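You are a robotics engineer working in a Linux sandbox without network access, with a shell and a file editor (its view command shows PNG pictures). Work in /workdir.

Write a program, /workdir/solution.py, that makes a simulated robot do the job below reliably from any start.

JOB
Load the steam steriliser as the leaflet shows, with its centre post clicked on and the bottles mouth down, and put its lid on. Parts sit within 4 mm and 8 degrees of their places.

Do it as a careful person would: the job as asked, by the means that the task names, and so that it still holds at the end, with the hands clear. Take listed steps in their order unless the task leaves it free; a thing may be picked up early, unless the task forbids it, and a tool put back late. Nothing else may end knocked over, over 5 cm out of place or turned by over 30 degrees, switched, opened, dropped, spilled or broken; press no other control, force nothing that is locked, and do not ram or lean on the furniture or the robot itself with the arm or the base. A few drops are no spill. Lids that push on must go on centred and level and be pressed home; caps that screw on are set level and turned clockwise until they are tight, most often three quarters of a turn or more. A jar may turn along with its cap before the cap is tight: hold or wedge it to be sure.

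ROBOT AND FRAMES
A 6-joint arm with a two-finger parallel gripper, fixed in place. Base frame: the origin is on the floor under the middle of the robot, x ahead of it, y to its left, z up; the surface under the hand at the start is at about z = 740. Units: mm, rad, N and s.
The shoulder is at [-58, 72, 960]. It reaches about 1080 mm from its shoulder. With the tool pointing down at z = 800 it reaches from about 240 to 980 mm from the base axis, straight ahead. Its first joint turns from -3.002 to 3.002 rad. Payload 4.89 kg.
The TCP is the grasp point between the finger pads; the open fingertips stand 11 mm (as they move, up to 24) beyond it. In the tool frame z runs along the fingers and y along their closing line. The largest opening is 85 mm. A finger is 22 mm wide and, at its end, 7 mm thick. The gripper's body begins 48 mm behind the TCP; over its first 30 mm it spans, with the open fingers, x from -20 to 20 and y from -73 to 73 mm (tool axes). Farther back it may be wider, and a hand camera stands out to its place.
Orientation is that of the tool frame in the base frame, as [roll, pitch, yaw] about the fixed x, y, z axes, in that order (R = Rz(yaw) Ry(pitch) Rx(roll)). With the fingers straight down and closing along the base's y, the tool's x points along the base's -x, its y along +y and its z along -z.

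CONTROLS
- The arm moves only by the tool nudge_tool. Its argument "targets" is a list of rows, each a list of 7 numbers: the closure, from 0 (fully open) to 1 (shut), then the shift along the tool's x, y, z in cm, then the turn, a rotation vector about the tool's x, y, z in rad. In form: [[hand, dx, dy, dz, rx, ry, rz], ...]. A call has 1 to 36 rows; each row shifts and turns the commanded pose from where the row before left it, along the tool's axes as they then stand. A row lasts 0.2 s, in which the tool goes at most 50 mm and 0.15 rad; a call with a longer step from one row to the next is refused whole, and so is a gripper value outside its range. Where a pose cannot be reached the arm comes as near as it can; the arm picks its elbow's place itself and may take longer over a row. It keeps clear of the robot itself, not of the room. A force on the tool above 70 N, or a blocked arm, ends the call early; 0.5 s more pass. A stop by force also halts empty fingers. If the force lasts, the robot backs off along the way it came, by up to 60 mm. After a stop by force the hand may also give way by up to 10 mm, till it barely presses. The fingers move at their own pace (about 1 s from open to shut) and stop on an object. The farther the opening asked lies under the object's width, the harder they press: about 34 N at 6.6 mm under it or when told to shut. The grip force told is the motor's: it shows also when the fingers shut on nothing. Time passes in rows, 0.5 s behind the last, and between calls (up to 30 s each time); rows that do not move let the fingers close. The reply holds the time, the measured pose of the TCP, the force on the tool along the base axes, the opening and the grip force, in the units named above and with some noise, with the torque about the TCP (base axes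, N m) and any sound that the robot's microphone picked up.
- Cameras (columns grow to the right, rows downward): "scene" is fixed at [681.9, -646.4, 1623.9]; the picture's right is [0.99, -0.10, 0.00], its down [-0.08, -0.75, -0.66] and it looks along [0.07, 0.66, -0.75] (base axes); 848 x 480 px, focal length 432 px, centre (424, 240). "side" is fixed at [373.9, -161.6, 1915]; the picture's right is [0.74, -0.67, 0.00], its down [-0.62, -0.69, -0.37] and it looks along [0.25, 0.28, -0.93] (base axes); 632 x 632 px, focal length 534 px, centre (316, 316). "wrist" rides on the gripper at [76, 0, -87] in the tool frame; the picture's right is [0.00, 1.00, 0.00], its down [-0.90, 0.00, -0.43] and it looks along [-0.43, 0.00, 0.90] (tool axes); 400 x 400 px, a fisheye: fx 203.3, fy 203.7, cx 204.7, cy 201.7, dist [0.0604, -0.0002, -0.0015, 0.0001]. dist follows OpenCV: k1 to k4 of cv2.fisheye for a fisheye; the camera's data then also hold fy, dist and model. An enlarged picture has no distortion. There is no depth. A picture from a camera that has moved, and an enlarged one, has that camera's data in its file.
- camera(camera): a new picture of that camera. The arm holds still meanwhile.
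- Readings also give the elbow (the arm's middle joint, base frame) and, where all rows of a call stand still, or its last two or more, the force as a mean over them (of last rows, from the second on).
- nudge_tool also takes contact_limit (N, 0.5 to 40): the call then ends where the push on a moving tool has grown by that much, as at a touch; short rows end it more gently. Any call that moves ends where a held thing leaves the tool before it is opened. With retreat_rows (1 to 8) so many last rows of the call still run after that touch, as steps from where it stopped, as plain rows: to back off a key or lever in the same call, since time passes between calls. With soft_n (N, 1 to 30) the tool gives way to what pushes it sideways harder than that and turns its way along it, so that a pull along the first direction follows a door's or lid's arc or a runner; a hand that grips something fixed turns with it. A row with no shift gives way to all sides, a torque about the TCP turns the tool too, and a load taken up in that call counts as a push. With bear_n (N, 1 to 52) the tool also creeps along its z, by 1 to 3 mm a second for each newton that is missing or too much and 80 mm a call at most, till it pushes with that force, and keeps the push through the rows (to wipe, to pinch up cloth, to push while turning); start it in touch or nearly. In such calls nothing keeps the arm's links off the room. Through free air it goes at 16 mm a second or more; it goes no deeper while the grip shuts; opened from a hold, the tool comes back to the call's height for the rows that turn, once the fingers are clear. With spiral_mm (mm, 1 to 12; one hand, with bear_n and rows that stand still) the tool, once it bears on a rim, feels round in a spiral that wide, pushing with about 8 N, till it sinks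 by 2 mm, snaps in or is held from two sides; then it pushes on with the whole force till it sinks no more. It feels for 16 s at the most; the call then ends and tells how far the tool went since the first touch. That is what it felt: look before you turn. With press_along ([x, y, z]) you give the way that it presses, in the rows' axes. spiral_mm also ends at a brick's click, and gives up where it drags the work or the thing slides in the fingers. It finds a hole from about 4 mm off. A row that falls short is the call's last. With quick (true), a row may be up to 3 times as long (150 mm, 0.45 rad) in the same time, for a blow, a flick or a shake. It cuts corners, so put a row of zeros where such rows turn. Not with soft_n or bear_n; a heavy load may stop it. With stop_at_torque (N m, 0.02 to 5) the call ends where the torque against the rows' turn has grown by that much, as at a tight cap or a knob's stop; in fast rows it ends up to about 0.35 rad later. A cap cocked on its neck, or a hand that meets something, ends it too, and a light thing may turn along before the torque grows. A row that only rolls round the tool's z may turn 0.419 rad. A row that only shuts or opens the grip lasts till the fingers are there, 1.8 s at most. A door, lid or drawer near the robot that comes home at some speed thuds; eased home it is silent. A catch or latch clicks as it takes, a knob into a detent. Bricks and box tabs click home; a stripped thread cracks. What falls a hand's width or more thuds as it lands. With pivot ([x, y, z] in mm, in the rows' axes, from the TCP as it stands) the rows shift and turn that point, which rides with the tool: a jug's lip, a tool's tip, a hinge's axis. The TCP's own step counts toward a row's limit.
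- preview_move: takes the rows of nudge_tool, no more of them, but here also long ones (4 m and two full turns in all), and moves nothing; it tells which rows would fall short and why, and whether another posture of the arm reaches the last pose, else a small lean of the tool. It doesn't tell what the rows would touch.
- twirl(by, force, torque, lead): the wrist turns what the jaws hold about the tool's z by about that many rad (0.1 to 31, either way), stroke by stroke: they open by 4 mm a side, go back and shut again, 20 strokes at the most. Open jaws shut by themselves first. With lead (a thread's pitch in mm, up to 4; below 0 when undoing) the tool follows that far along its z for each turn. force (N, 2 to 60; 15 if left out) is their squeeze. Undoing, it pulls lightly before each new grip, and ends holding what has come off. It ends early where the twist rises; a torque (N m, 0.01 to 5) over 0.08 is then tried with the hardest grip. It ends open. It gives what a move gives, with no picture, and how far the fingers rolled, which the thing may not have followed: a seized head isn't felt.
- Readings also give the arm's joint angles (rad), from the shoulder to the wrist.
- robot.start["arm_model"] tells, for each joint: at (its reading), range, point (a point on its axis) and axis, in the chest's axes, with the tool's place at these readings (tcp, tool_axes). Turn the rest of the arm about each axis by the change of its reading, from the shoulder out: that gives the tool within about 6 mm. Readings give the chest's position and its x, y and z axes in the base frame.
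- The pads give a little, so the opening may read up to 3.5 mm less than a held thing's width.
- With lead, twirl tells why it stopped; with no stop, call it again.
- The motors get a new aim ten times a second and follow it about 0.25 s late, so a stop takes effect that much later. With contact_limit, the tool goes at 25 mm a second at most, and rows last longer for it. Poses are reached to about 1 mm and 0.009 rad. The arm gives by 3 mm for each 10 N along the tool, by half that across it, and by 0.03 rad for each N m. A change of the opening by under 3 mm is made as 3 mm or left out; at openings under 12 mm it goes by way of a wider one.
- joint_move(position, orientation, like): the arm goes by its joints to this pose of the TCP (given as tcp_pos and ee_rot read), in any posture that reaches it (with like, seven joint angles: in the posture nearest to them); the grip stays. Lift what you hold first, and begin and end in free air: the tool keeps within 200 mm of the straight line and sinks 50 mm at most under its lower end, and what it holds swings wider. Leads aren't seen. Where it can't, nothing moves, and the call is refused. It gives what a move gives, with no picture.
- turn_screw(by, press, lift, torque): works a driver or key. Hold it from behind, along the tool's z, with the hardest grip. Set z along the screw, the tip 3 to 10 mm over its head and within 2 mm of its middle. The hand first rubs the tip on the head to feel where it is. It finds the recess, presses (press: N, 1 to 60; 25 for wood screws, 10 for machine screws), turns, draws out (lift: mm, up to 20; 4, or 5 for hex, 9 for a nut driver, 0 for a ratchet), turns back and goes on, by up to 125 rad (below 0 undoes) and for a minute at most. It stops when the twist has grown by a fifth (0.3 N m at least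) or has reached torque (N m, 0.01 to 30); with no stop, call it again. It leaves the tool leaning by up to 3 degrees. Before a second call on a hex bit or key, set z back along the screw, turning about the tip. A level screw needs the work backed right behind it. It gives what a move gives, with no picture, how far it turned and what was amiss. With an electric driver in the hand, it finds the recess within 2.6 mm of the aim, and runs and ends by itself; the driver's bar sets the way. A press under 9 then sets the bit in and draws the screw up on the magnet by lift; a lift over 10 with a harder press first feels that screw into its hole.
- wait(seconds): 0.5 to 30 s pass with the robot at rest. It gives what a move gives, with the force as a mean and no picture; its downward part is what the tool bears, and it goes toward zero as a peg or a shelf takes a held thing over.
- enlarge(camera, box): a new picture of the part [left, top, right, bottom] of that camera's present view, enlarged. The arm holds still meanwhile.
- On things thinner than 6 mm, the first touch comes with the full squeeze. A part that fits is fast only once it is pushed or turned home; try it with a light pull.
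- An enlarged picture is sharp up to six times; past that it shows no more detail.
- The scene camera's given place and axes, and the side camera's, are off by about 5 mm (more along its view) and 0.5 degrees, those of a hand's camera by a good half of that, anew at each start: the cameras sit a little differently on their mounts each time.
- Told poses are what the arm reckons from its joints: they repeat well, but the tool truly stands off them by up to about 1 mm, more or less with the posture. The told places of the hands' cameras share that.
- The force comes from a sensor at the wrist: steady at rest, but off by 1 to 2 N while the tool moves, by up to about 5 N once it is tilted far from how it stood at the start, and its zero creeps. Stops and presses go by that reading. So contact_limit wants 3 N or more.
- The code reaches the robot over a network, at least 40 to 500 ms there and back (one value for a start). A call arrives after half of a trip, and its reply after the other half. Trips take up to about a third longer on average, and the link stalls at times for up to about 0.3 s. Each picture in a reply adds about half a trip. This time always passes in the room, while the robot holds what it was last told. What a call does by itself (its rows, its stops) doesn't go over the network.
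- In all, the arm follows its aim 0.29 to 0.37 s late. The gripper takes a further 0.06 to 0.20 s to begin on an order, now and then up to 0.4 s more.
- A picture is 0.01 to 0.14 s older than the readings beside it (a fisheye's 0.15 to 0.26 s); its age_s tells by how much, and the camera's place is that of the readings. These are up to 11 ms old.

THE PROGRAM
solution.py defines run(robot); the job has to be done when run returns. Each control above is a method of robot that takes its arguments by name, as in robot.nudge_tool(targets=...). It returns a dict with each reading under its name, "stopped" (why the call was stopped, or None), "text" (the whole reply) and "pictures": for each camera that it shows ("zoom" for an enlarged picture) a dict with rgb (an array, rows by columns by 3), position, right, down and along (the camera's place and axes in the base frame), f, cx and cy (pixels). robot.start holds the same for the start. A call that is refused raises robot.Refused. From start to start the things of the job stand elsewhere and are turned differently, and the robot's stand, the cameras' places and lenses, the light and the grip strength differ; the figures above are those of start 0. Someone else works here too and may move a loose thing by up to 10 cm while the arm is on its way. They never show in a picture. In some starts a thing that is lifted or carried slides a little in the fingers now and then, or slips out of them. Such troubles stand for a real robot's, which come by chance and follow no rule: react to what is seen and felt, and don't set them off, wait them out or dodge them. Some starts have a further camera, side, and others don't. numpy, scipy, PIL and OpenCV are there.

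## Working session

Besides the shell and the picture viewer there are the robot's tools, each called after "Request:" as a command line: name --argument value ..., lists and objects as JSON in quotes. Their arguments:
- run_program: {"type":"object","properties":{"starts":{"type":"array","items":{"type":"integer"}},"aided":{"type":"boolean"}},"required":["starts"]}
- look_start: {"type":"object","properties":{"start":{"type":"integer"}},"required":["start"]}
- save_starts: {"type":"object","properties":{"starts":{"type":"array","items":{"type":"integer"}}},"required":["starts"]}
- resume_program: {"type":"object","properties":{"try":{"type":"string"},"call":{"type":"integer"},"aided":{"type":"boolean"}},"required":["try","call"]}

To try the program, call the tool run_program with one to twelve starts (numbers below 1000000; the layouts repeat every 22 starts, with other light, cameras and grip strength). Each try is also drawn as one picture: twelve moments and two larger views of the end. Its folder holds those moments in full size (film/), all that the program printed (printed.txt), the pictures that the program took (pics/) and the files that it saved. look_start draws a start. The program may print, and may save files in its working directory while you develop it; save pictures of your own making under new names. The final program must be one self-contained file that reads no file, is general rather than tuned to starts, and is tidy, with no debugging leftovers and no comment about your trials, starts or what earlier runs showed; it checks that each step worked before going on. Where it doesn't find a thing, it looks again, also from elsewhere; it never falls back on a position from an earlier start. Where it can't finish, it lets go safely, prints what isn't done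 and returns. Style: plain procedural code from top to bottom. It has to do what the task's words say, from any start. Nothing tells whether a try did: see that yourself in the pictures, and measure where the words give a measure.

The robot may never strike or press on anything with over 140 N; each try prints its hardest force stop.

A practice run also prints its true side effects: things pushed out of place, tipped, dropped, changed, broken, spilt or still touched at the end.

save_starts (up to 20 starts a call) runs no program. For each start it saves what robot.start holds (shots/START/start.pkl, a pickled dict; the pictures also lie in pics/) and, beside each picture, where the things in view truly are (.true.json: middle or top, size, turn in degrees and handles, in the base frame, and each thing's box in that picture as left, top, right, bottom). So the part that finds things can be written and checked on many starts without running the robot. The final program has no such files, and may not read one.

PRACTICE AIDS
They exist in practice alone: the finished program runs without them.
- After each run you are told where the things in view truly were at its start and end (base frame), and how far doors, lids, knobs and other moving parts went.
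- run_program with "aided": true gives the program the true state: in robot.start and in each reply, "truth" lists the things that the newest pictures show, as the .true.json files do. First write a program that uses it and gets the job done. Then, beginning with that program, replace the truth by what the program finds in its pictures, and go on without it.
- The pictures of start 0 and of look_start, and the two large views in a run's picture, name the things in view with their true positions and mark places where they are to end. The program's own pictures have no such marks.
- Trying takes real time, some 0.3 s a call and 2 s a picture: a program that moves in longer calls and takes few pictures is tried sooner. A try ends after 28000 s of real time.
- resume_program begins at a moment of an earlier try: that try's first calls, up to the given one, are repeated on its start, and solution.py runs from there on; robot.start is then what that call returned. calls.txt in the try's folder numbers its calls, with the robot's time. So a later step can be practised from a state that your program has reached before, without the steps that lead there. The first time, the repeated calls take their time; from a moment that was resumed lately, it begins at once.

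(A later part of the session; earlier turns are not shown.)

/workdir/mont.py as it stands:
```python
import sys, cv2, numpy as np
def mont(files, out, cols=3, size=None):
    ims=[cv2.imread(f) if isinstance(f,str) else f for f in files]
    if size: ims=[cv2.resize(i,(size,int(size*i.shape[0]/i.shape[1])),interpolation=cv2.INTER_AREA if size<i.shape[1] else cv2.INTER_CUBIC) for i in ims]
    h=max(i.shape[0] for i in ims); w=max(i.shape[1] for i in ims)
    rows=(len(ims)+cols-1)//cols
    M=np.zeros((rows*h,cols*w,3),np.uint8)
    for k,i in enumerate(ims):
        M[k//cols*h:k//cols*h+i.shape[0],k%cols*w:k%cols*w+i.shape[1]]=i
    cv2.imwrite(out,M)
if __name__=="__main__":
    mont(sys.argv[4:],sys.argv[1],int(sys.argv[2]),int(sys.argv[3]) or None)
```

Request:
run_program --starts '[0]' --aided true

```text
start 0: the program ran to its end; ended at 287 s after 174 calls; force stops 0; side effects: none; picture: runs/006_start0/film.png
truly, at the start (base frame, mm): steriliser base middle [629.0, 134.0, 772.0], turned -45.0 degrees; bottle rack middle [405.0, 256.0, 763.0], turned -33.0 degrees; teat deck middle [709.0, -144.0, 756.0], turned 53.0 degrees; steriliser lid middle [1096.0, -6.0, 845.0], turned -132.0 degrees; washed bottle middle [539.0, 379.0, 793.0], turned 121.0 degrees; washed cover middle [191.0, 384.0, 764.0], turned -112.0 degrees; washed teat middle [459.0, 33.0, 758.0], turned 117.0 degrees; washed ring middle [854.0, -356.0, 750.0], turned -117.0 degrees; washed bottle middle [554.0, 541.0, 793.0], turned 174.0 degrees; washed cover middle [386.0, 469.0, 764.0], turned 66.0 degrees; washed teat middle [537.0, 13.0, 758.0], turned -169.0 degrees; washed ring middle [1016.0, -212.0, 750.0], turned -133.0 degrees; washed bottle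 middle [431.0, 565.0, 793.0], turned -148.0 degrees; washed cover middle [359.0, 633.0, 764.0], turned 154.0 degrees; washed teat middle [589.0, -48.0, 758.0], turned 147.0 degrees; washed ring middle [760.0, 239.0, 750.0], turned 160.0 degrees
truly, at the end (base frame, mm): steriliser base middle [629.0, 134.0, 772.0], turned -45.0 degrees; bottle rack middle [405.0, 256.0, 763.0], turned -33.0 degrees; teat deck middle [709.0, -144.0, 756.0], turned 53.0 degrees; steriliser lid middle [1096.0, -6.0, 845.0], turned -132.0 degrees; washed bottle middle [539.0, 379.0, 793.0], turned 121.0 degrees; washed cover middle [191.0, 384.0, 764.0], turned -112.0 degrees; washed teat middle [459.0, 33.0, 758.0], turned 117.0 degrees; washed ring middle [854.0, -356.0, 750.0], turned -117.0 degrees; washed bottle middle [554.0, 541.0, 793.0], turned 174.0 degrees; washed cover middle [386.0, 469.0, 764.0], turned 66.0 degrees; washed teat middle [537.0, 13.0, 758.0], turned -169.0 degrees; washed ring middle [1016.0, -212.0, 750.0], turned -133.0 degrees; washed bottle middle [431.0, 565.0, 793.0], turned -148.0 degrees; washed cover middle [359.0, 633.0, 764.0], turned 154.0 degrees; washed teat middle [589.0, -48.0, 758.0], turned 147.0 degrees; washed ring middle [760.0, 239.0, 750.0], turned 160.0 degrees
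short [315.28641352 204.2038367  860.97637556] [315.7 204.2 931.3] None
short [327.03669464 163.08695075 841.30177632] [326.6 163.3 936.3] None
short [361.9904996  204.74327339 825.94468061] [362.7 204.1 936.9] None
short [390.96273419   8.23646042 817.86207161] [391.2   8.  953.7] None
short [ 785.96273419 -331.23646042  960.        ] [ 783.2 -332.2  960.9] None
short [ 865.43346395 -360.16144055  960.        ] [ 851.1 -353.6  959.8] None
short [ 865.43346395 -360.16144055  862.33067421] [ 850.3 -353.8  948.9] None
short [ 850.3 -353.8  960. ] [ 850.1 -353.7  948.2] None
0 85.2
0 85.2
0.6 34.0
1 0.0
0.9 7.9 269.0
0.8 16.8 270.9
0.7 25.9 272.8
0.6 34.0 274.9
0.5 42.8 277.0
0.4 50.9 279.1
0.3 60.0 281.2
0.2 68.0 283.1
0.1 76.8 285.0
0 85.2 286.9
```

```bash
cd /workdir; cp runs/006_start0/log.pkl geo0.pkl; python3 -c "
import pickle,cv2
from mont import mont
L=pickle.load(open('geo0.pkl','rb'))
ims=[]
for i,l in enumerate(L):
    o=l[2]['rgb'][:,:,::-1].copy(); cv2.putText(o,f'{i} {l[0]}',(5,20),0,0.6,(0,255,255),1); ims.append(o)
print(len(L))
mont(ims[6:9]+ims[11:17]+ims[35:38],'tmp/a.png',4); mont(ims[17:35]+ims[38:40],'tmp/b.png',5,380); mont(ims[44:48],'tmp/c.png',2); mont(ims[40:44],'tmp/d.png',4)
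"
```

```text
48
```

View /workdir/tmp/a.png

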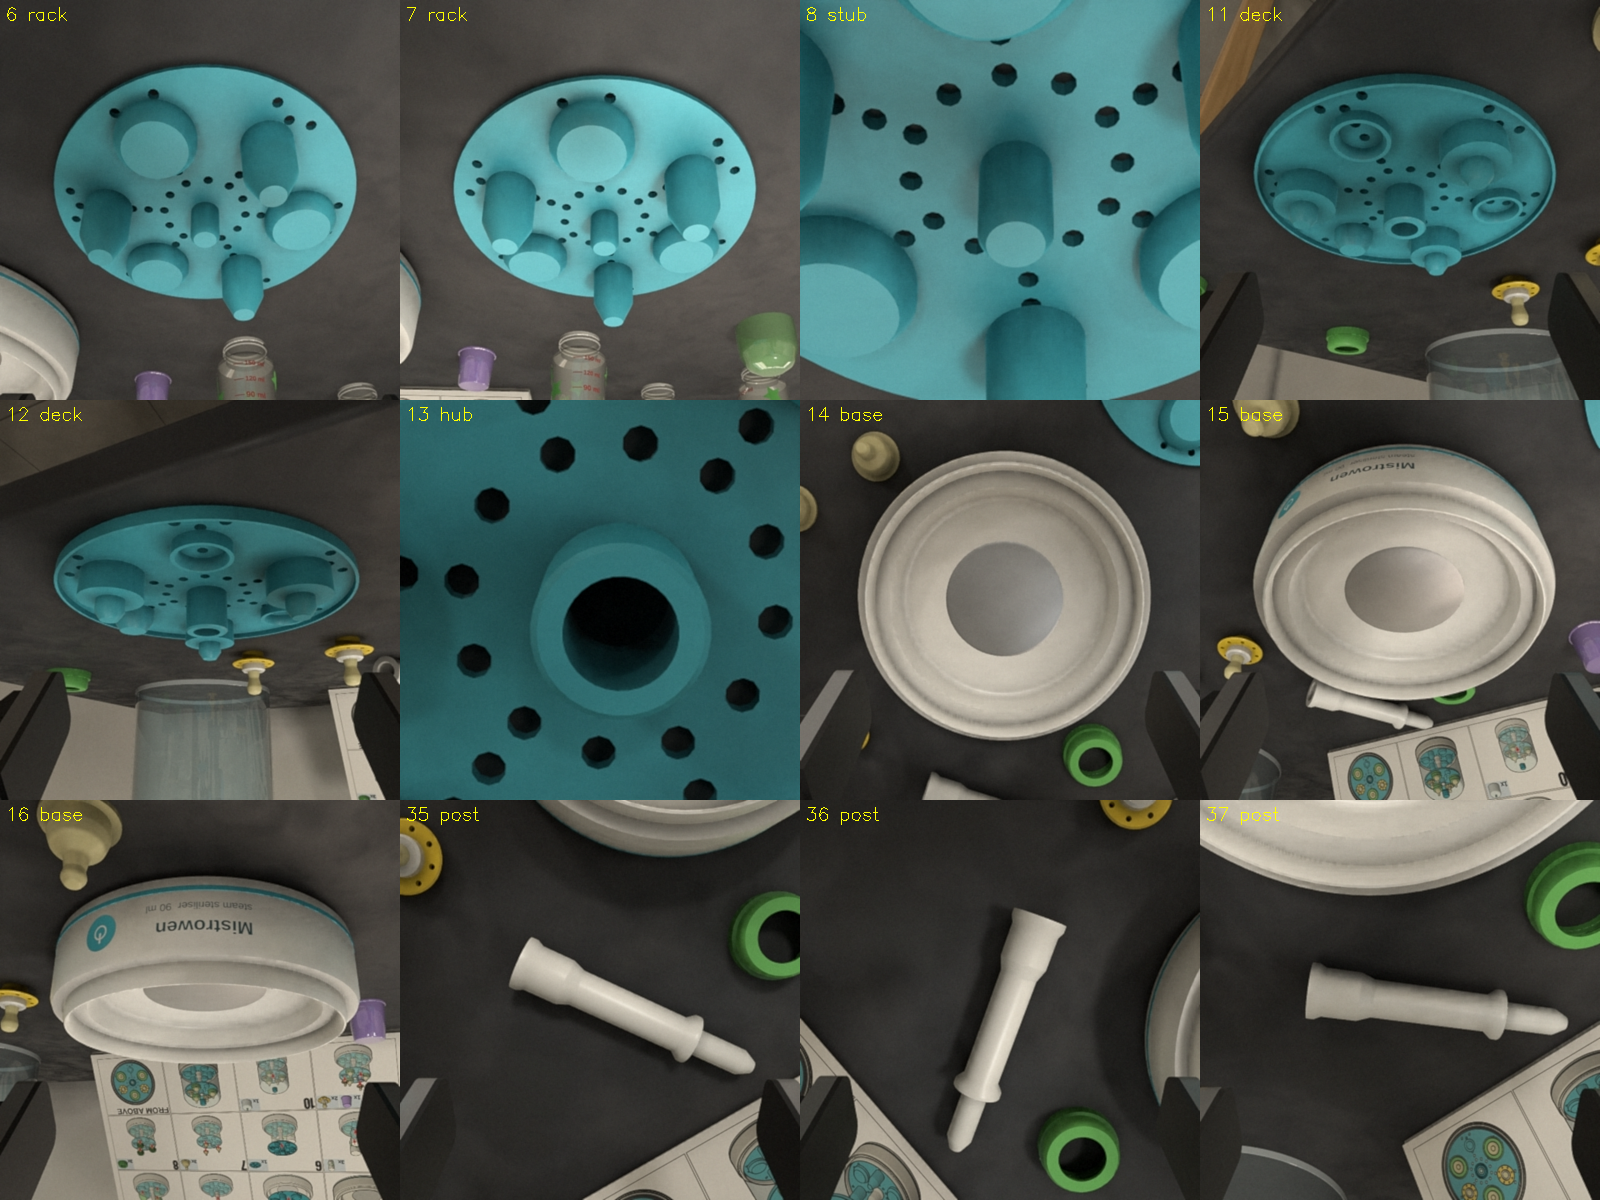

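View /workdir/tmp/b.png

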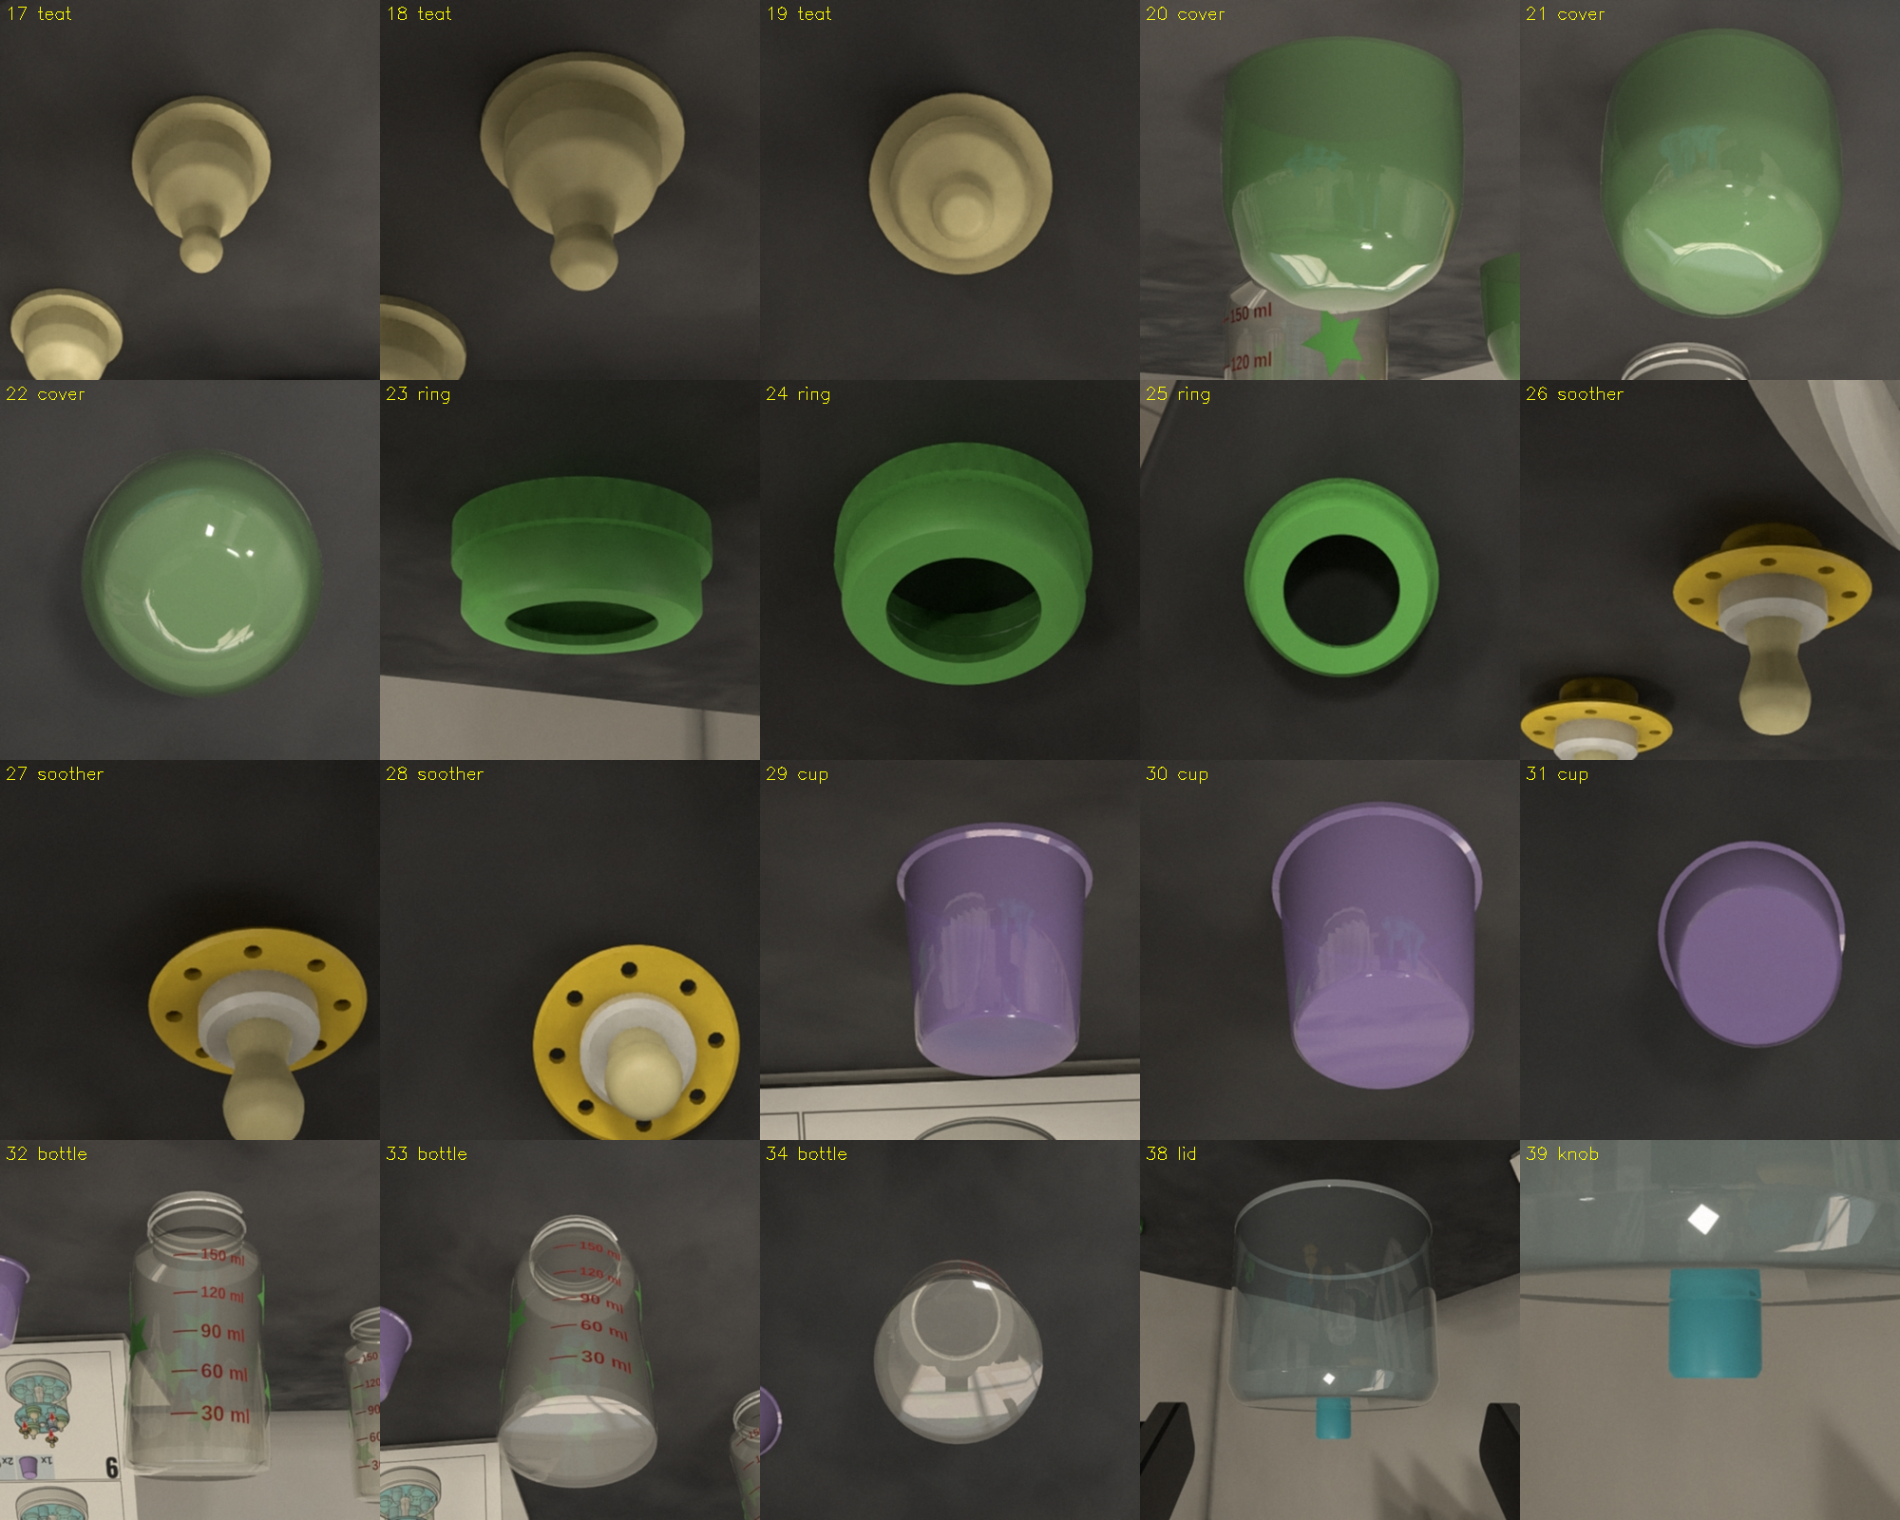

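View /workdir/tmp/c.png

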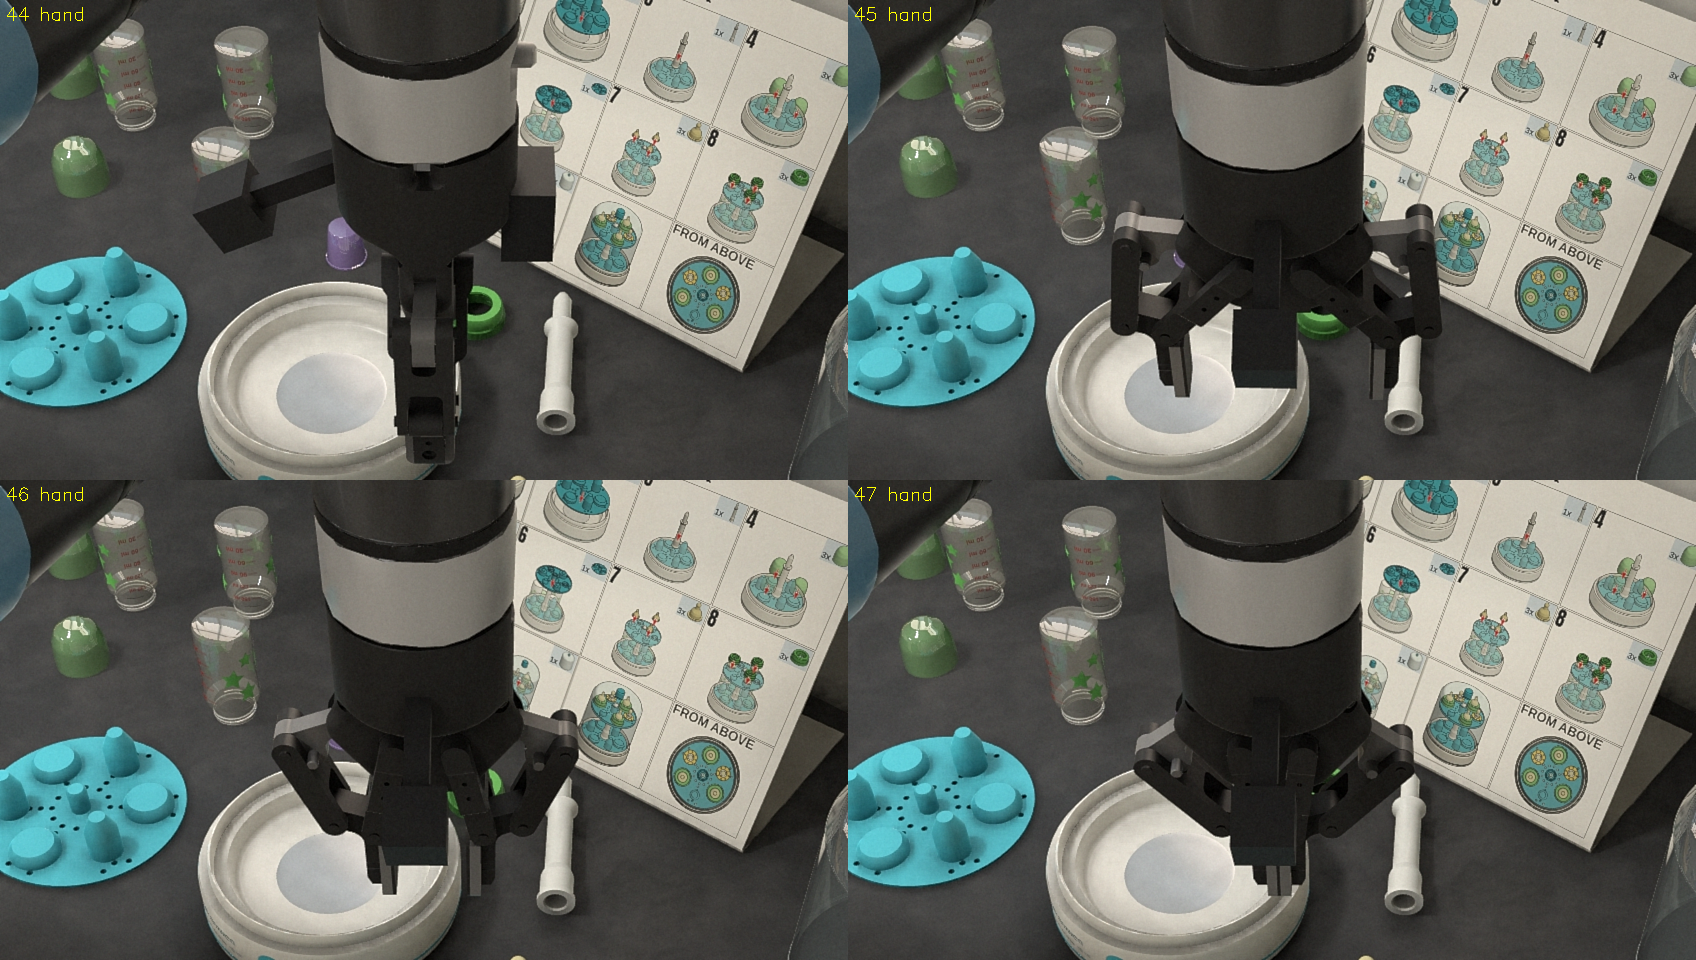

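```bash
cd /workdir; cat > t2.py <<'E'
import pickle, cv2, numpy as np
from scipy.spatial.transform import Rotation as Ro
from scipy.optimize import least_squares
from scipy import ndimage as ni
L=pickle.load(open('geo0.pkl','rb'))
def cam(p,cal):
    M=np.array([p['right'],p['down'],p['along']]); M=Ro.from_matrix(M).as_matrix()
    return p['position']+cal[3:]@M, Ro.from_rotvec(cal[:3]).as_matrix()@M
def proj(p,cal,P):
    c,M=cam(p,cal); d=(P-c)@M.T; return np.stack([p['cx']+p['f']*d[...,0]/d[...,2],p['cy']+p['f']*d[...,1]/d[...,2]],-1)
def back(p,cal,uv,z):
    c,M=cam(p,cal); d=np.c_[(uv[:,0]-p['cx'])/p['f'],(uv[:,1]-p['cy'])/p['f'],np.ones(len(uv))]@M; return c+d*((z-c[2])/d[:,2])[:,None]
def holes(p):
    f=p['rgb'].astype('f4'); t=(f[...,1]+f[...,2])/2-f[...,0]; g=(f[...,1]+f[...,2])/2
    k=int(p['f']/250*9)|1
    bg=cv2.morphologyEx(g,cv2.MORPH_CLOSE,cv2.getStructuringElement(2,(k,k))); tb=cv2.morphologyEx(t,cv2.MORPH_CLOSE,cv2.getStructuringElement(2,(k,k)))
    m=(g<0.62*bg)&(tb>0.25*bg)
    n,lab,st,ce=cv2.connectedComponentsWithStats(m.astype('u1'))
    return ce[1:],st[1:,4]
if __name__=='__main__':
  cal=np.zeros(6)
  for name,idx,c0,yaw in (('rack',range(0,8),(405,256),-33),('deck',(9,10,11),(709,-144),53)):
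    pts=[]
    for i in idx:
        p=L[i][2]; uv,a=holes(p); P=back(p,cal,uv,743); 
        d=P-p['position']; n=np.linalg.norm(d,axis=1); dep=d@p['along']
        A=a*(dep/p['f'])**2*(dep/n)/(abs(d[:,2])/n)
        ok=(np.hypot(*(P[:,:2]-c0).T)<92)&(abs(A/np.median(A)-1)<0.15)
        print(i,len(uv),ok.sum(),np.median(A),P[ok][np.hypot(*(P[ok,:2]-c0).T)<30].mean(0))
        for q,w in zip(P[ok],uv[ok]): pts.append((i,q,w))
    ids=[];C=[]
    for i,q,w in pts:
        j=[k for k,c in enumerate(C) if np.linalg.norm(c-q[:2])<5.5]
        if j: ids.append(min(j,key=lambda k:np.linalg.norm(C[k]-q[:2])))
        else: ids.append(len(C)); C.append(q[:2])
    ids=np.array(ids); I=np.array([p[0] for p in pts]); W=np.array([p[2] for p in pts])
    def res(x):
        c=x[:6] if name=='rack' else cal
        Q=np.c_[x[7:].reshape(-1,2),np.full(len(C),x[6])]
        return np.concatenate([(proj(L[i][2],c,Q[ids[I==i]])-W[I==i]).ravel() for i in idx])
    s=least_squares(res,np.r_[np.zeros(6),743,np.ravel(C)],loss='soft_l1',f_scale=0.5,x_scale='jac')
    if name=='rack': cal=s.x[:6]
    print(np.round(s.x[:7],4),np.sqrt(np.mean(s.fun**2)),np.median(abs(s.fun)))
    Q=s.x[7:].reshape(-1,2); inner=np.hypot(*(Q-c0).T)<30; c=Q[inner].mean(0); print('centre',c,inner.sum())
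    r=np.hypot(*(Q-c).T); a=(np.degrees(np.arctan2(*(Q-c).T[::-1]))-yaw+15)%360-15
    print([(round(float(r[k]),1),round(float(a[k]),1)) for k in np.lexsort((a,np.round(r/4)))])
  np.save('cal0.npy',cal)
E
python3 t2.py
```

```text
0 34 24 22.099743218608012 [406.13665987 258.24702231 743.        ]
1 38 24 22.125612033524092 [402.52776069 258.00399449 743.        ]
2 37 22 22.18375367670796 [402.23262651 255.27533278 743.        ]
3 35 24 22.19624334733106 [405.89317154 254.88715175 743.        ]
4 37 24 22.022501488862993 [403.39748817 254.16383271 743.        ]
5 33 23 21.07967262474134 [406.06231329 258.45546429 743.        ]
6 44 19 20.06160175894196 [405.24248633 254.70650706 743.        ]
7 46 15 19.752258401961996 [405.65181235 256.327474   743.        ]
[-1.40000e-03 -2.80000e-03  3.30000e-03 -1.40640e+00 -1.60750e+00
  1.65720e+00  7.43943e+02] 1.1108507505629441 0.11248908497296384
centre [404.31149016 256.44781199] 12
[(26.0, 119.6), (26.0, 239.5), (26.0, -0.5), (26.1, 29.4), (26.0, 59.4), (26.1, 89.7), (26.0, 149.6), (26.0, 179.5), (26.0, 209.4), (26.0, 269.5), (26.0, 299.5), (26.0, 329.5), (36.1, 29.3), (36.0, 89.5), (36.2, 149.5), (36.0, 209.5), (35.9, 269.4), (36.5, 269.6), (36.1, 329.5), (49.0, 8.4), (79.3, 89.3), (79.1, 209.5), (79.1, 329.4), (84.2, 21.4), (84.0, 37.5), (83.9, 81.5), (83.9, 97.5), (84.0, 97.5), (84.1, 141.5), (84.2, 157.5), (84.1, 201.5), (84.1, 217.5), (84.0, 261.5), (84.3, 277.6), (84.1, 321.5), (84.1, 337.5)]
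9 71 28 21.267455410328054 [ 706.02079693 -142.41683695  743.        ]
10 72 32 22.31591174833968 [ 708.32506304 -142.48195537  743.        ]
11 66 3 13.56173726897082 [ 729.97102688 -159.03072767  743.        ]
[-12935.1914  -6323.5271  24190.1853  -6255.9794   8944.2497   9564.2631
    743.5986] 0.12413537802024723 0.072664871398473
centre [ 708.27578845 -142.69486384] 12
[(26.1, -0.3), (26.1, 29.6), (26.1, 59.7), (26.0, 89.7), (26.0, 119.7), (26.1, 149.7), (26.0, 179.7), (26.1, 209.7), (26.1, 239.5), (26.1, 269.5), (26.0, 299.8), (26.0, 329.7), (36.1, 29.6), (36.2, 89.7), (36.2, 149.7), (36.1, 209.7), (36.1, 269.6), (36.1, 329.8), (57.0, 29.8), (57.0, 149.6), (59.2, 315.4), (68.4, 29.7), (68.4, 149.6), (79.7, 149.7), (79.0, 269.7), (84.5, 21.7), (84.4, 37.7), (84.4, 97.7), (84.2, 141.6), (84.2, 157.6), (84.3, 201.7), (84.1, 217.7), (84.2, 261.6), (84.3, 277.7)]
```

```bash
cd /workdir; cat > t3.py <<'E'
from t2 import *
cal=np.load('cal0.npy')
def feat(p,k):
    r,g,b=np.moveaxis(p['rgb'].astype('f4'),-1,0); s=r+g+b+30
    return {'green':(g-(r+b)/2)/s,'yellow':((r+g)/2-b)/s,'purple':((r+b)/2-g)/s,'teal':((g+b)/2-r)/s,'white':s/765}[k]
def hull(views,k,thr,c,H,R,axis=None,step=0.25):
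    zs=np.arange(0,H,0.5); rs=np.arange(0,R,step); ph=np.linspace(0,2*np.pi,90,endpoint=False)
    P=np.stack(np.broadcast_arrays(rs[None,:,None]*np.cos(ph),rs[None,:,None]*np.sin(ph),zs[:,None,None]),-1)
    if axis is not None: P=P@axis.T
    P=P+c
    ok=np.ones((len(zs),len(rs)),bool)
    for i in views:
        p=L[i][2]; m=ni.binary_fill_holes(feat(p,k)>thr).astype('f4')
        uv=proj(p,cal,P); v=ni.map_coordinates(m,[uv[...,1],uv[...,0]],order=1,mode='constant',cval=1)
        ok&=(v>0.5).mean(-1)>0.97
    return zs,np.cumprod(ok,1).sum(1)*step
from scipy.optimize import minimize
for name,views,k,thr,c,H,R in (('teat',(17,18,19),'yellow',0.05,(459,33),42,24),('cover',(20,21,22),'green',0.03,(386,469),52,30),('ring',(23,24,25),'green',0.06,(853,-355),25,30),('soother',(26,27,28),'yellow',0.06,(762,13),50,24),('cup',(29,30,31),'purple',0.025,(655,338),46,24)):
    if name in('soother','cup'):
        p=L[views[2]][2]; m=ni.binary_fill_holes(feat(p,k)>thr); y,x=ni.center_of_mass(m); c=back(p,cal,np.array([[x,y]]),755)[0,:2]
    f=lambda x:-(hull(views,k,thr,np.r_[x,740],H,R,step=0.5)[1]**2).sum()
    s=minimize(f,c,method='Nelder-Mead',options=dict(initial_simplex=np.array(c)+[[0,0],[2,0],[0,2]],xatol=0.1,fatol=1e9,maxfev=40))
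    zs,r=hull(views,k,thr,np.r_[s.x,740],H,R)
    print(name,s.x.round(1),' '.join(f'{z:.0f}:{a:.1f}' for z,a in zip(zs[::2],r[::2])))
# post
p=L[35][2]; m=ni.binary_fill_holes(feat(p,'white')>0.36); lab,n=ni.label(m); y,x=np.nonzero(lab==lab[200,230]); P=back(p,cal,np.c_[x,y].astype(float),755)
c=P.mean(0); u=np.linalg.svd(P-c,full_matrices=False)[2][0]; t=(P-c)@u; w=(P-c)@np.cross([0,0,1],u)
if t.max()<-t.min(): u=-u;t=-t
print(c,u,t.min(),t.max()); print(' '.join(f'{a-t.min():.0f}:{np.ptp(w[abs(t-a)<0.7])/2+0.2:.1f}' for a in np.arange(t.min(),t.max(),2)))
E
python3 t3.py
```

```text
teat [455.1  33. ] 0:16.8 1:16.8 2:17.0 3:17.0 4:17.0 5:17.2 6:17.2 7:17.2 8:17.2 9:17.0 10:16.5 11:15.8 12:15.5 13:15.0 14:14.5 15:14.0 16:13.8 17:13.5 18:13.0 19:12.2 20:11.5 21:10.8 22:9.8 23:8.8 24:8.0 25:7.2 26:6.5 27:6.0 28:5.8 29:5.5 30:5.2 31:5.2 32:5.2 33:5.8 34:6.0 35:6.0 36:5.5 37:5.0 38:4.2 39:3.0 40:2.0 41:0.8
cover [385.  469.6] 0:26.5 1:26.8 2:26.8 3:26.5 4:26.8 5:26.8 6:26.8 7:26.8 8:26.8 9:26.8 10:26.8 11:26.8 12:26.8 13:26.8 14:26.8 15:26.8 16:26.8 17:26.5 18:26.5 19:26.5 20:26.2 21:26.2 22:26.2 23:26.2 24:26.0 25:26.0 26:25.8 27:25.2 28:25.0 29:24.8 30:24.5 31:24.2 32:23.8 33:23.5 34:23.2 35:23.0 36:22.5 37:22.2 38:21.2 39:20.8 40:20.0 41:19.0 42:17.5 43:16.2 44:14.8 45:13.0 46:8.8 47:4.2 48:0.8 49:0.0 50:0.0 51:0.0
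ring [ 852.9 -354.6] 0:26.5 1:26.8 2:26.8 3:26.8 4:26.8 5:26.8 6:26.8 7:26.8 8:26.8 9:26.2 10:25.5 11:24.8 12:24.5 13:24.5 14:24.5 15:24.5 16:24.5 17:24.2 18:24.5 19:23.8 20:23.2 21:21.0 22:17.2 23:13.5 24:9.8
soother [766.7  18.5] 0:11.2 1:11.5 2:12.2 3:12.2 4:12.8 5:13.2 6:14.0 7:14.8 8:15.2 9:13.2 10:11.2 11:9.2 12:7.2 13:5.2 14:3.2 15:1.2 16:0.0 17:0.0 18:0.0 19:0.0 20:1.0 21:3.0 22:5.2 23:6.0 24:5.8 25:5.5 26:5.2 27:5.0 28:4.8 29:4.8 30:5.0 31:5.2 32:5.5 33:6.0 34:6.0 35:6.0 36:6.5 37:6.8 38:7.0 39:7.0 40:6.8 41:6.8 42:6.2 43:5.5 44:4.5 45:1.8 46:0.0 47:0.0 48:0.0 49:0.0
cup [643.7 334. ] 0:19.2 1:19.2 2:19.2 3:19.2 4:18.8 5:18.2 6:18.0 7:18.0 8:17.8 9:17.8 10:17.5 11:17.5 12:17.5 13:17.2 14:17.2 15:17.2 16:17.0 17:17.0 18:17.0 19:16.8 20:16.8 21:16.5 22:16.5 23:16.5 24:16.2 25:16.2 26:16.2 27:16.0 28:16.0 29:15.0 30:15.0 31:15.0 32:14.8 33:14.8 34:14.8 35:14.8 36:14.5 37:14.2 38:13.0 39:10.5 40:8.2 41:5.5 42:2.8 43:0.2 44:0.0 45:0.0
[824.30362456 162.56528061 755.        ] [0.16760417 0.98585437 0.        ] -69.28184458022577 89.8584721123376
0:10.7 2:16.1 4:16.4 6:16.3 8:15.5 10:14.4 12:14.4 14:14.4 16:14.3 18:14.4 20:14.3 22:14.3 24:14.3 26:14.4 28:14.4 30:14.4 32:14.1 34:13.2 36:12.5 38:11.6 40:11.3 42:11.3 44:11.4 46:11.3 48:11.3 50:11.3 52:11.3 54:11.3 56:11.2 58:11.2 60:11.2 62:11.4 64:11.4 66:11.2 68:11.3 70:11.4 72:11.4 74:11.3 76:11.3 78:11.3 80:11.3 82:11.3 84:11.3 86:11.2 88:11.3 90:11.3 92:11.3 94:11.2 96:11.3 98:11.4 100:11.3 102:11.2 104:11.2 106:11.2 108:12.0 110:14.0 112:15.0 114:15.2 116:15.1 118:13.1 120:9.6 122:8.1 124:8.2 126:8.2 128:8.2 130:8.4 132:8.4 134:8.3 136:8.3 138:8.4 140:8.4 142:8.3 144:8.3 146:8.3 148:8.4 150:8.0 152:7.0 154:6.1 156:4.9 158:3.5
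```

```bash
cd /workdir; cat > vis0.py <<'E'
import numpy as np, cv2
from scipy.spatial.transform import Rotation
UP=np.array([0,0,1.])
def unit(v): 
    v=np.asarray(v,float); return v/(np.linalg.norm(v,axis=-1,keepdims=True)+1e-12)
def make_view(p,cal):
    M=Rotation.from_matrix(np.array([p['right'],p['down'],p['along']])).as_matrix()
    return dict(rgb=p['rgb'],eye=p['position']+cal[3:]@M,axes=Rotation.from_rotvec(cal[:3]).as_matrix()@M,f=p['f'],centre=np.array([p['cx'],p['cy']]))
def project(v,P):
    d=(P-v['eye'])@v['axes'].T
    return v['centre']+v['f']*d[...,:2]/np.maximum(d[...,2:],1)
def outline(profile,pos,axis,eye,outer=True):
    pr=np.array(profile,float); size=max(pr[:,0].max()*2,np.ptp(pr[:,1])); gap=size/45
    h=(eye-pos)@axis; e1=eye-pos-h*axis+1e-6; rho=np.linalg.norm(e1); e1=e1/rho
    frame=np.array([e1,np.cross(axis,e1),axis])
    d=np.diff(pr,axis=0); n=unit(np.c_[d[:,1],-d[:,0]]); k=(n*pr[:-1]).sum(1)
    found=[]
    for i in range(len(n)):
        c=(k[i]-n[i,1]*h)/(n[i,0]*rho+1e-9)
        if abs(c)<1:
            m=int(np.linalg.norm(d[i])/gap)+1
            for t in (np.arange(m)+0.5)/m:
                found+=[[s*np.arccos(c),*(pr[i]+t*d[i]),*n[i]] for s in (-1,1)]
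        if i and d[i-1,0]*d[i,1]-d[i-1,1]*d[i,0]>0:
            phi=np.linspace(0,2*np.pi,2*int(np.pi*pr[i,0]/gap)+4,endpoint=False)
            a,b=(n[j,0]*rho*np.cos(phi)+n[j,1]*h-k[j] for j in (i-1,i))
            found+=[[p,*pr[i],*(abs(y)*n[i-1]+abs(x)*n[i])] for p,x,y in zip(phi,a,b) if x*y<0]
    phi,r,z,nr,nz=np.array(found).T
    P=np.c_[r*np.cos(phi),r*np.sin(phi),z]; N=unit(np.c_[nr*np.cos(phi),nr*np.sin(phi),nz])
    Q=(P+0.3*N)[:,None]+unit([rho,0,h]-P)[:,None]*np.linspace(-size*outer,size,120)[:,None]
    inside=np.hypot(Q[...,0],Q[...,1])<np.interp(Q[...,2],pr[:,1]+1e-4*np.arange(len(pr)),pr[:,0],left=0,right=0)
    keep=~inside.any(1)
    return pos+P[keep]@frame,N[keep]@frame
def sample(img,uv):
    return cv2.remap(img,uv[...,0].astype('f4'),uv[...,1].astype('f4'),cv2.INTER_LINEAR,borderMode=cv2.BORDER_REPLICATE)
def edges(v,img,P,N,reach):
    uv=project(v,P); n=unit(project(v,P+0.5*N)-uv)
    t=np.arange(-reach-1,reach+1.01,0.5)
    s=sample(img,uv[:,None]+n[:,None]*t[:,None]); g=s[:,:-2]-s[:,2:]; t=t[1:-1]
    j=1+np.argmax((g*np.exp(-0.5*(t/reach)**2))[:,1:-1],1); i=np.arange(len(j))
    a,b,c=g[i,j-1],g[i,j],g[i,j+1]
    off=t[j]+0.5*np.clip(0.5*(a-c)/np.minimum(a-2*b+c,-1e-6),-1,1)
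    ok=((uv>3)&(uv<396)).all(1)
    return uv+n*off[:,None],n,b*ok
def feature(v,k):
    r,g,b=np.moveaxis(cv2.GaussianBlur(v['rgb'].astype('f4'),(0,0),0.8),-1,0)
    return {'green':g-(r+b)/2,'yellow':(r+g)/2-b,'purple':(r+b)/2-g,'teal':(g+b)/2-r,'white':(r+g+b)/3}[k]
E
cat > t4.py <<'E'
from vis0 import *
import pickle
from mont import mont
from scipy.optimize import least_squares
L=pickle.load(open('geo0.pkl','rb')); cal=np.load('cal0.npy')
M={'teat':((17,18,19),'yellow',(457.5,33),[(0,0),(19,0),(19,2),(14.5,2),(14.5,9),(13,15),(5.5,22),(4.5,26),(5.5,32),(3.5,35.5),(0,36)]),
'cover':((20,21,22),'green',(385,469.6),[(0,0),(26.8,0),(26.8,16),(25.5,26),(22.5,36),(18,42),(11,46),(0,47)]),
'ring':((23,24,25),'green',(852.9,-354.6),[(0,0),(26.5,0),(26.5,8),(24.5,9),(24.5,18),(23,20),(0,20)]),
'soother':((26,27,28),'yellow',(766.7,18.5),[(0,0),(10,0),(10,7),(20,7),(20,9),(11,11),(11,16),(5,16),(4.7,27),(7,38),(5,43),(0,44)]),
'cup':((29,30,31),'purple',(643.7,334),[(0,0),(19,0),(19,1.5),(17.8,1.5),(15,36),(0,36)]),
'bottle':((32,33,34),'white',(538.5,379.5),[(0,0),(19,0),(19,15),(27,25),(27,103),(24,106),(0,106)]),
'base':((14,15,16),'white',(628.5,134.7),[(0,0),(104,0),(108,8),(108,50),(105,54),(99,54),(99,64),(0,64)]),
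'knob':((39,42),'teal',(1096,-5),[(0,176),(15,176),(15,209),(13,211),(0,211)]),
'post':((35,36,37),'white',(813,96,1.40),[(0,0),(16,0),(16,3),(14,5),(14,28),(11,34),(11,106),(15,111),(15,114),(8,114),(8,147),(4,156),(0,156)]),
}
ims=[]
for name,(idx,k,c,prof) in M.items():
    V=[make_view(L[i][2],cal) for i in idx]; F=[feature(v,k) for v in V]
    prof=np.array(prof,float); x=np.r_[c,prof[1:-1].ravel()]; x0=x.copy(); nc=len(c)
    def unpack(x):
        pr=prof.copy(); pr[1:-1]=x[nc:].reshape(-1,2); pr[1,1]=prof[1,1]; pr[-1,1]=pr[-2,1]+prof[-1,1]-prof[-2,1]
        if nc==3: return pr,np.r_[x[:2],756],unit([np.cos(x[2]),np.sin(x[2]),-0.009])
        return pr,np.r_[x[:2],740],UP
    for reach in (12,8,5,4,3):
        E=[edges(v,f,*outline(*unpack(x),v['eye']),reach) for v,f in zip(V,F)]
        E=[(u[s>0.2*np.median(s)],n[s>0.2*np.median(s)]) for u,n,s in E]
        def res(x):
            out=[]
            for v,(u,n) in zip(V,E):
                P,N=outline(*unpack(x),v['eye']); w=project(v,P); m=unit(project(v,P+0.5*N)-w)
                j=np.argmin(((u[:,None]-w)**2).sum(-1)+100*(1-n@m.T),1); out.append(((u-w[j])*m[j]).sum(1))
            return np.r_[np.concatenate(out),(x-x0)[nc:]*(1.0 if reach<12 else 30)]
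        def jac(x):
            r=res(x); return np.array([(res(x+e*h)-res(x-e*h))/(2*h) for e,h in zip(np.eye(len(x)),[0.2,0.2]+[0.002]*(nc-2)+[0.2]*99)]).T
        s=least_squares(res,x,jac,loss='soft_l1',f_scale=1,max_nfev=5); x=s.x
    print(name,x[:nc].round(2),[tuple(a) for a in unpack(x)[0].round(1).tolist()],np.median(abs(s.fun)).round(2))
    for v in V:
        o=v['rgb'][:,:,::-1].copy()
        for u in project(v,outline(*unpack(x),v['eye'])[0]): cv2.circle(o,tuple((u*8).astype(int)),8,(0,0,255),-1,cv2.LINE_AA,3)
        ims.append(o)
mont(ims,'tmp/a.png',7,280)
E
time python3 t4.py
```

```text
teat [457.74  33.93] [(0.0, 0.0), (19.0, 0.0), (19.1, 2.5), (14.5, 2.0), (14.8, 9.8), (12.6, 15.6), (6.8, 22.2), (4.9, 26.7), (5.7, 32.6), (4.1, 35.3), (0.0, 35.8)] 0.46
cover [384.75 469.08] [(0.0, 0.0), (26.7, 0.0), (26.6, 15.0), (25.5, 28.0), (21.5, 38.9), (19.2, 41.8), (11.3, 46.9), (0.0, 47.9)] 0.36
ring [ 853.38 -354.8 ] [(0.0, 0.0), (26.5, 0.0), (26.5, 8.1), (24.1, 8.6), (24.1, 18.0), (22.8, 20.1), (0.0, 20.1)] 0.33
soother [768.21  18.62] [(0.0, 0.0), (5.5, 0.0), (10.0, 8.0), (19.9, 6.0), (20.3, 8.4), (11.0, 11.0), (10.3, 15.2), (6.6, 16.1), (4.8, 28.7), (7.1, 38.2), (6.1, 42.4), (0.0, 43.4)] 1.25
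cup [643.78 334.01] [(0.0, 0.0), (19.3, 0.0), (19.6, 2.0), (18.8, -3.0), (14.9, 36.7), (0.0, 36.7)] 0.69
bottle [539.03 380.38] [(0.0, 0.0), (20.1, 0.0), (19.7, 18.0), (25.9, 23.8), (26.7, 102.2), (26.0, 104.4), (0.0, 104.4)] 0.99
base [628.35 135.06] [(0.0, 0.0), (99.3, 0.0), (107.6, 6.7), (108.3, 47.9), (106.5, 52.8), (99.0, 54.0), (97.6, 64.4), (0.0, 64.4)] 0.15
knob [1093.32   -5.15] [(0.0, 176.0), (16.7, 176.0), (16.8, 208.0), (15.5, 211.0), (0.0, 211.0)] 0.42
post [813.08  96.7    1.4 ] [(0.0, 0.0), (16.0, 0.0), (16.3, 3.7), (14.2, 7.8), (14.1, 28.4), (11.1, 35.9), (11.1, 104.1), (15.3, 110.1), (14.9, 112.7), (8.2, 114.0), (8.1, 146.7), (3.8, 154.8), (0.0, 154.8)] 0.17
real	1m7.054s
user	1m11.332s
sys	0m0.165s
```

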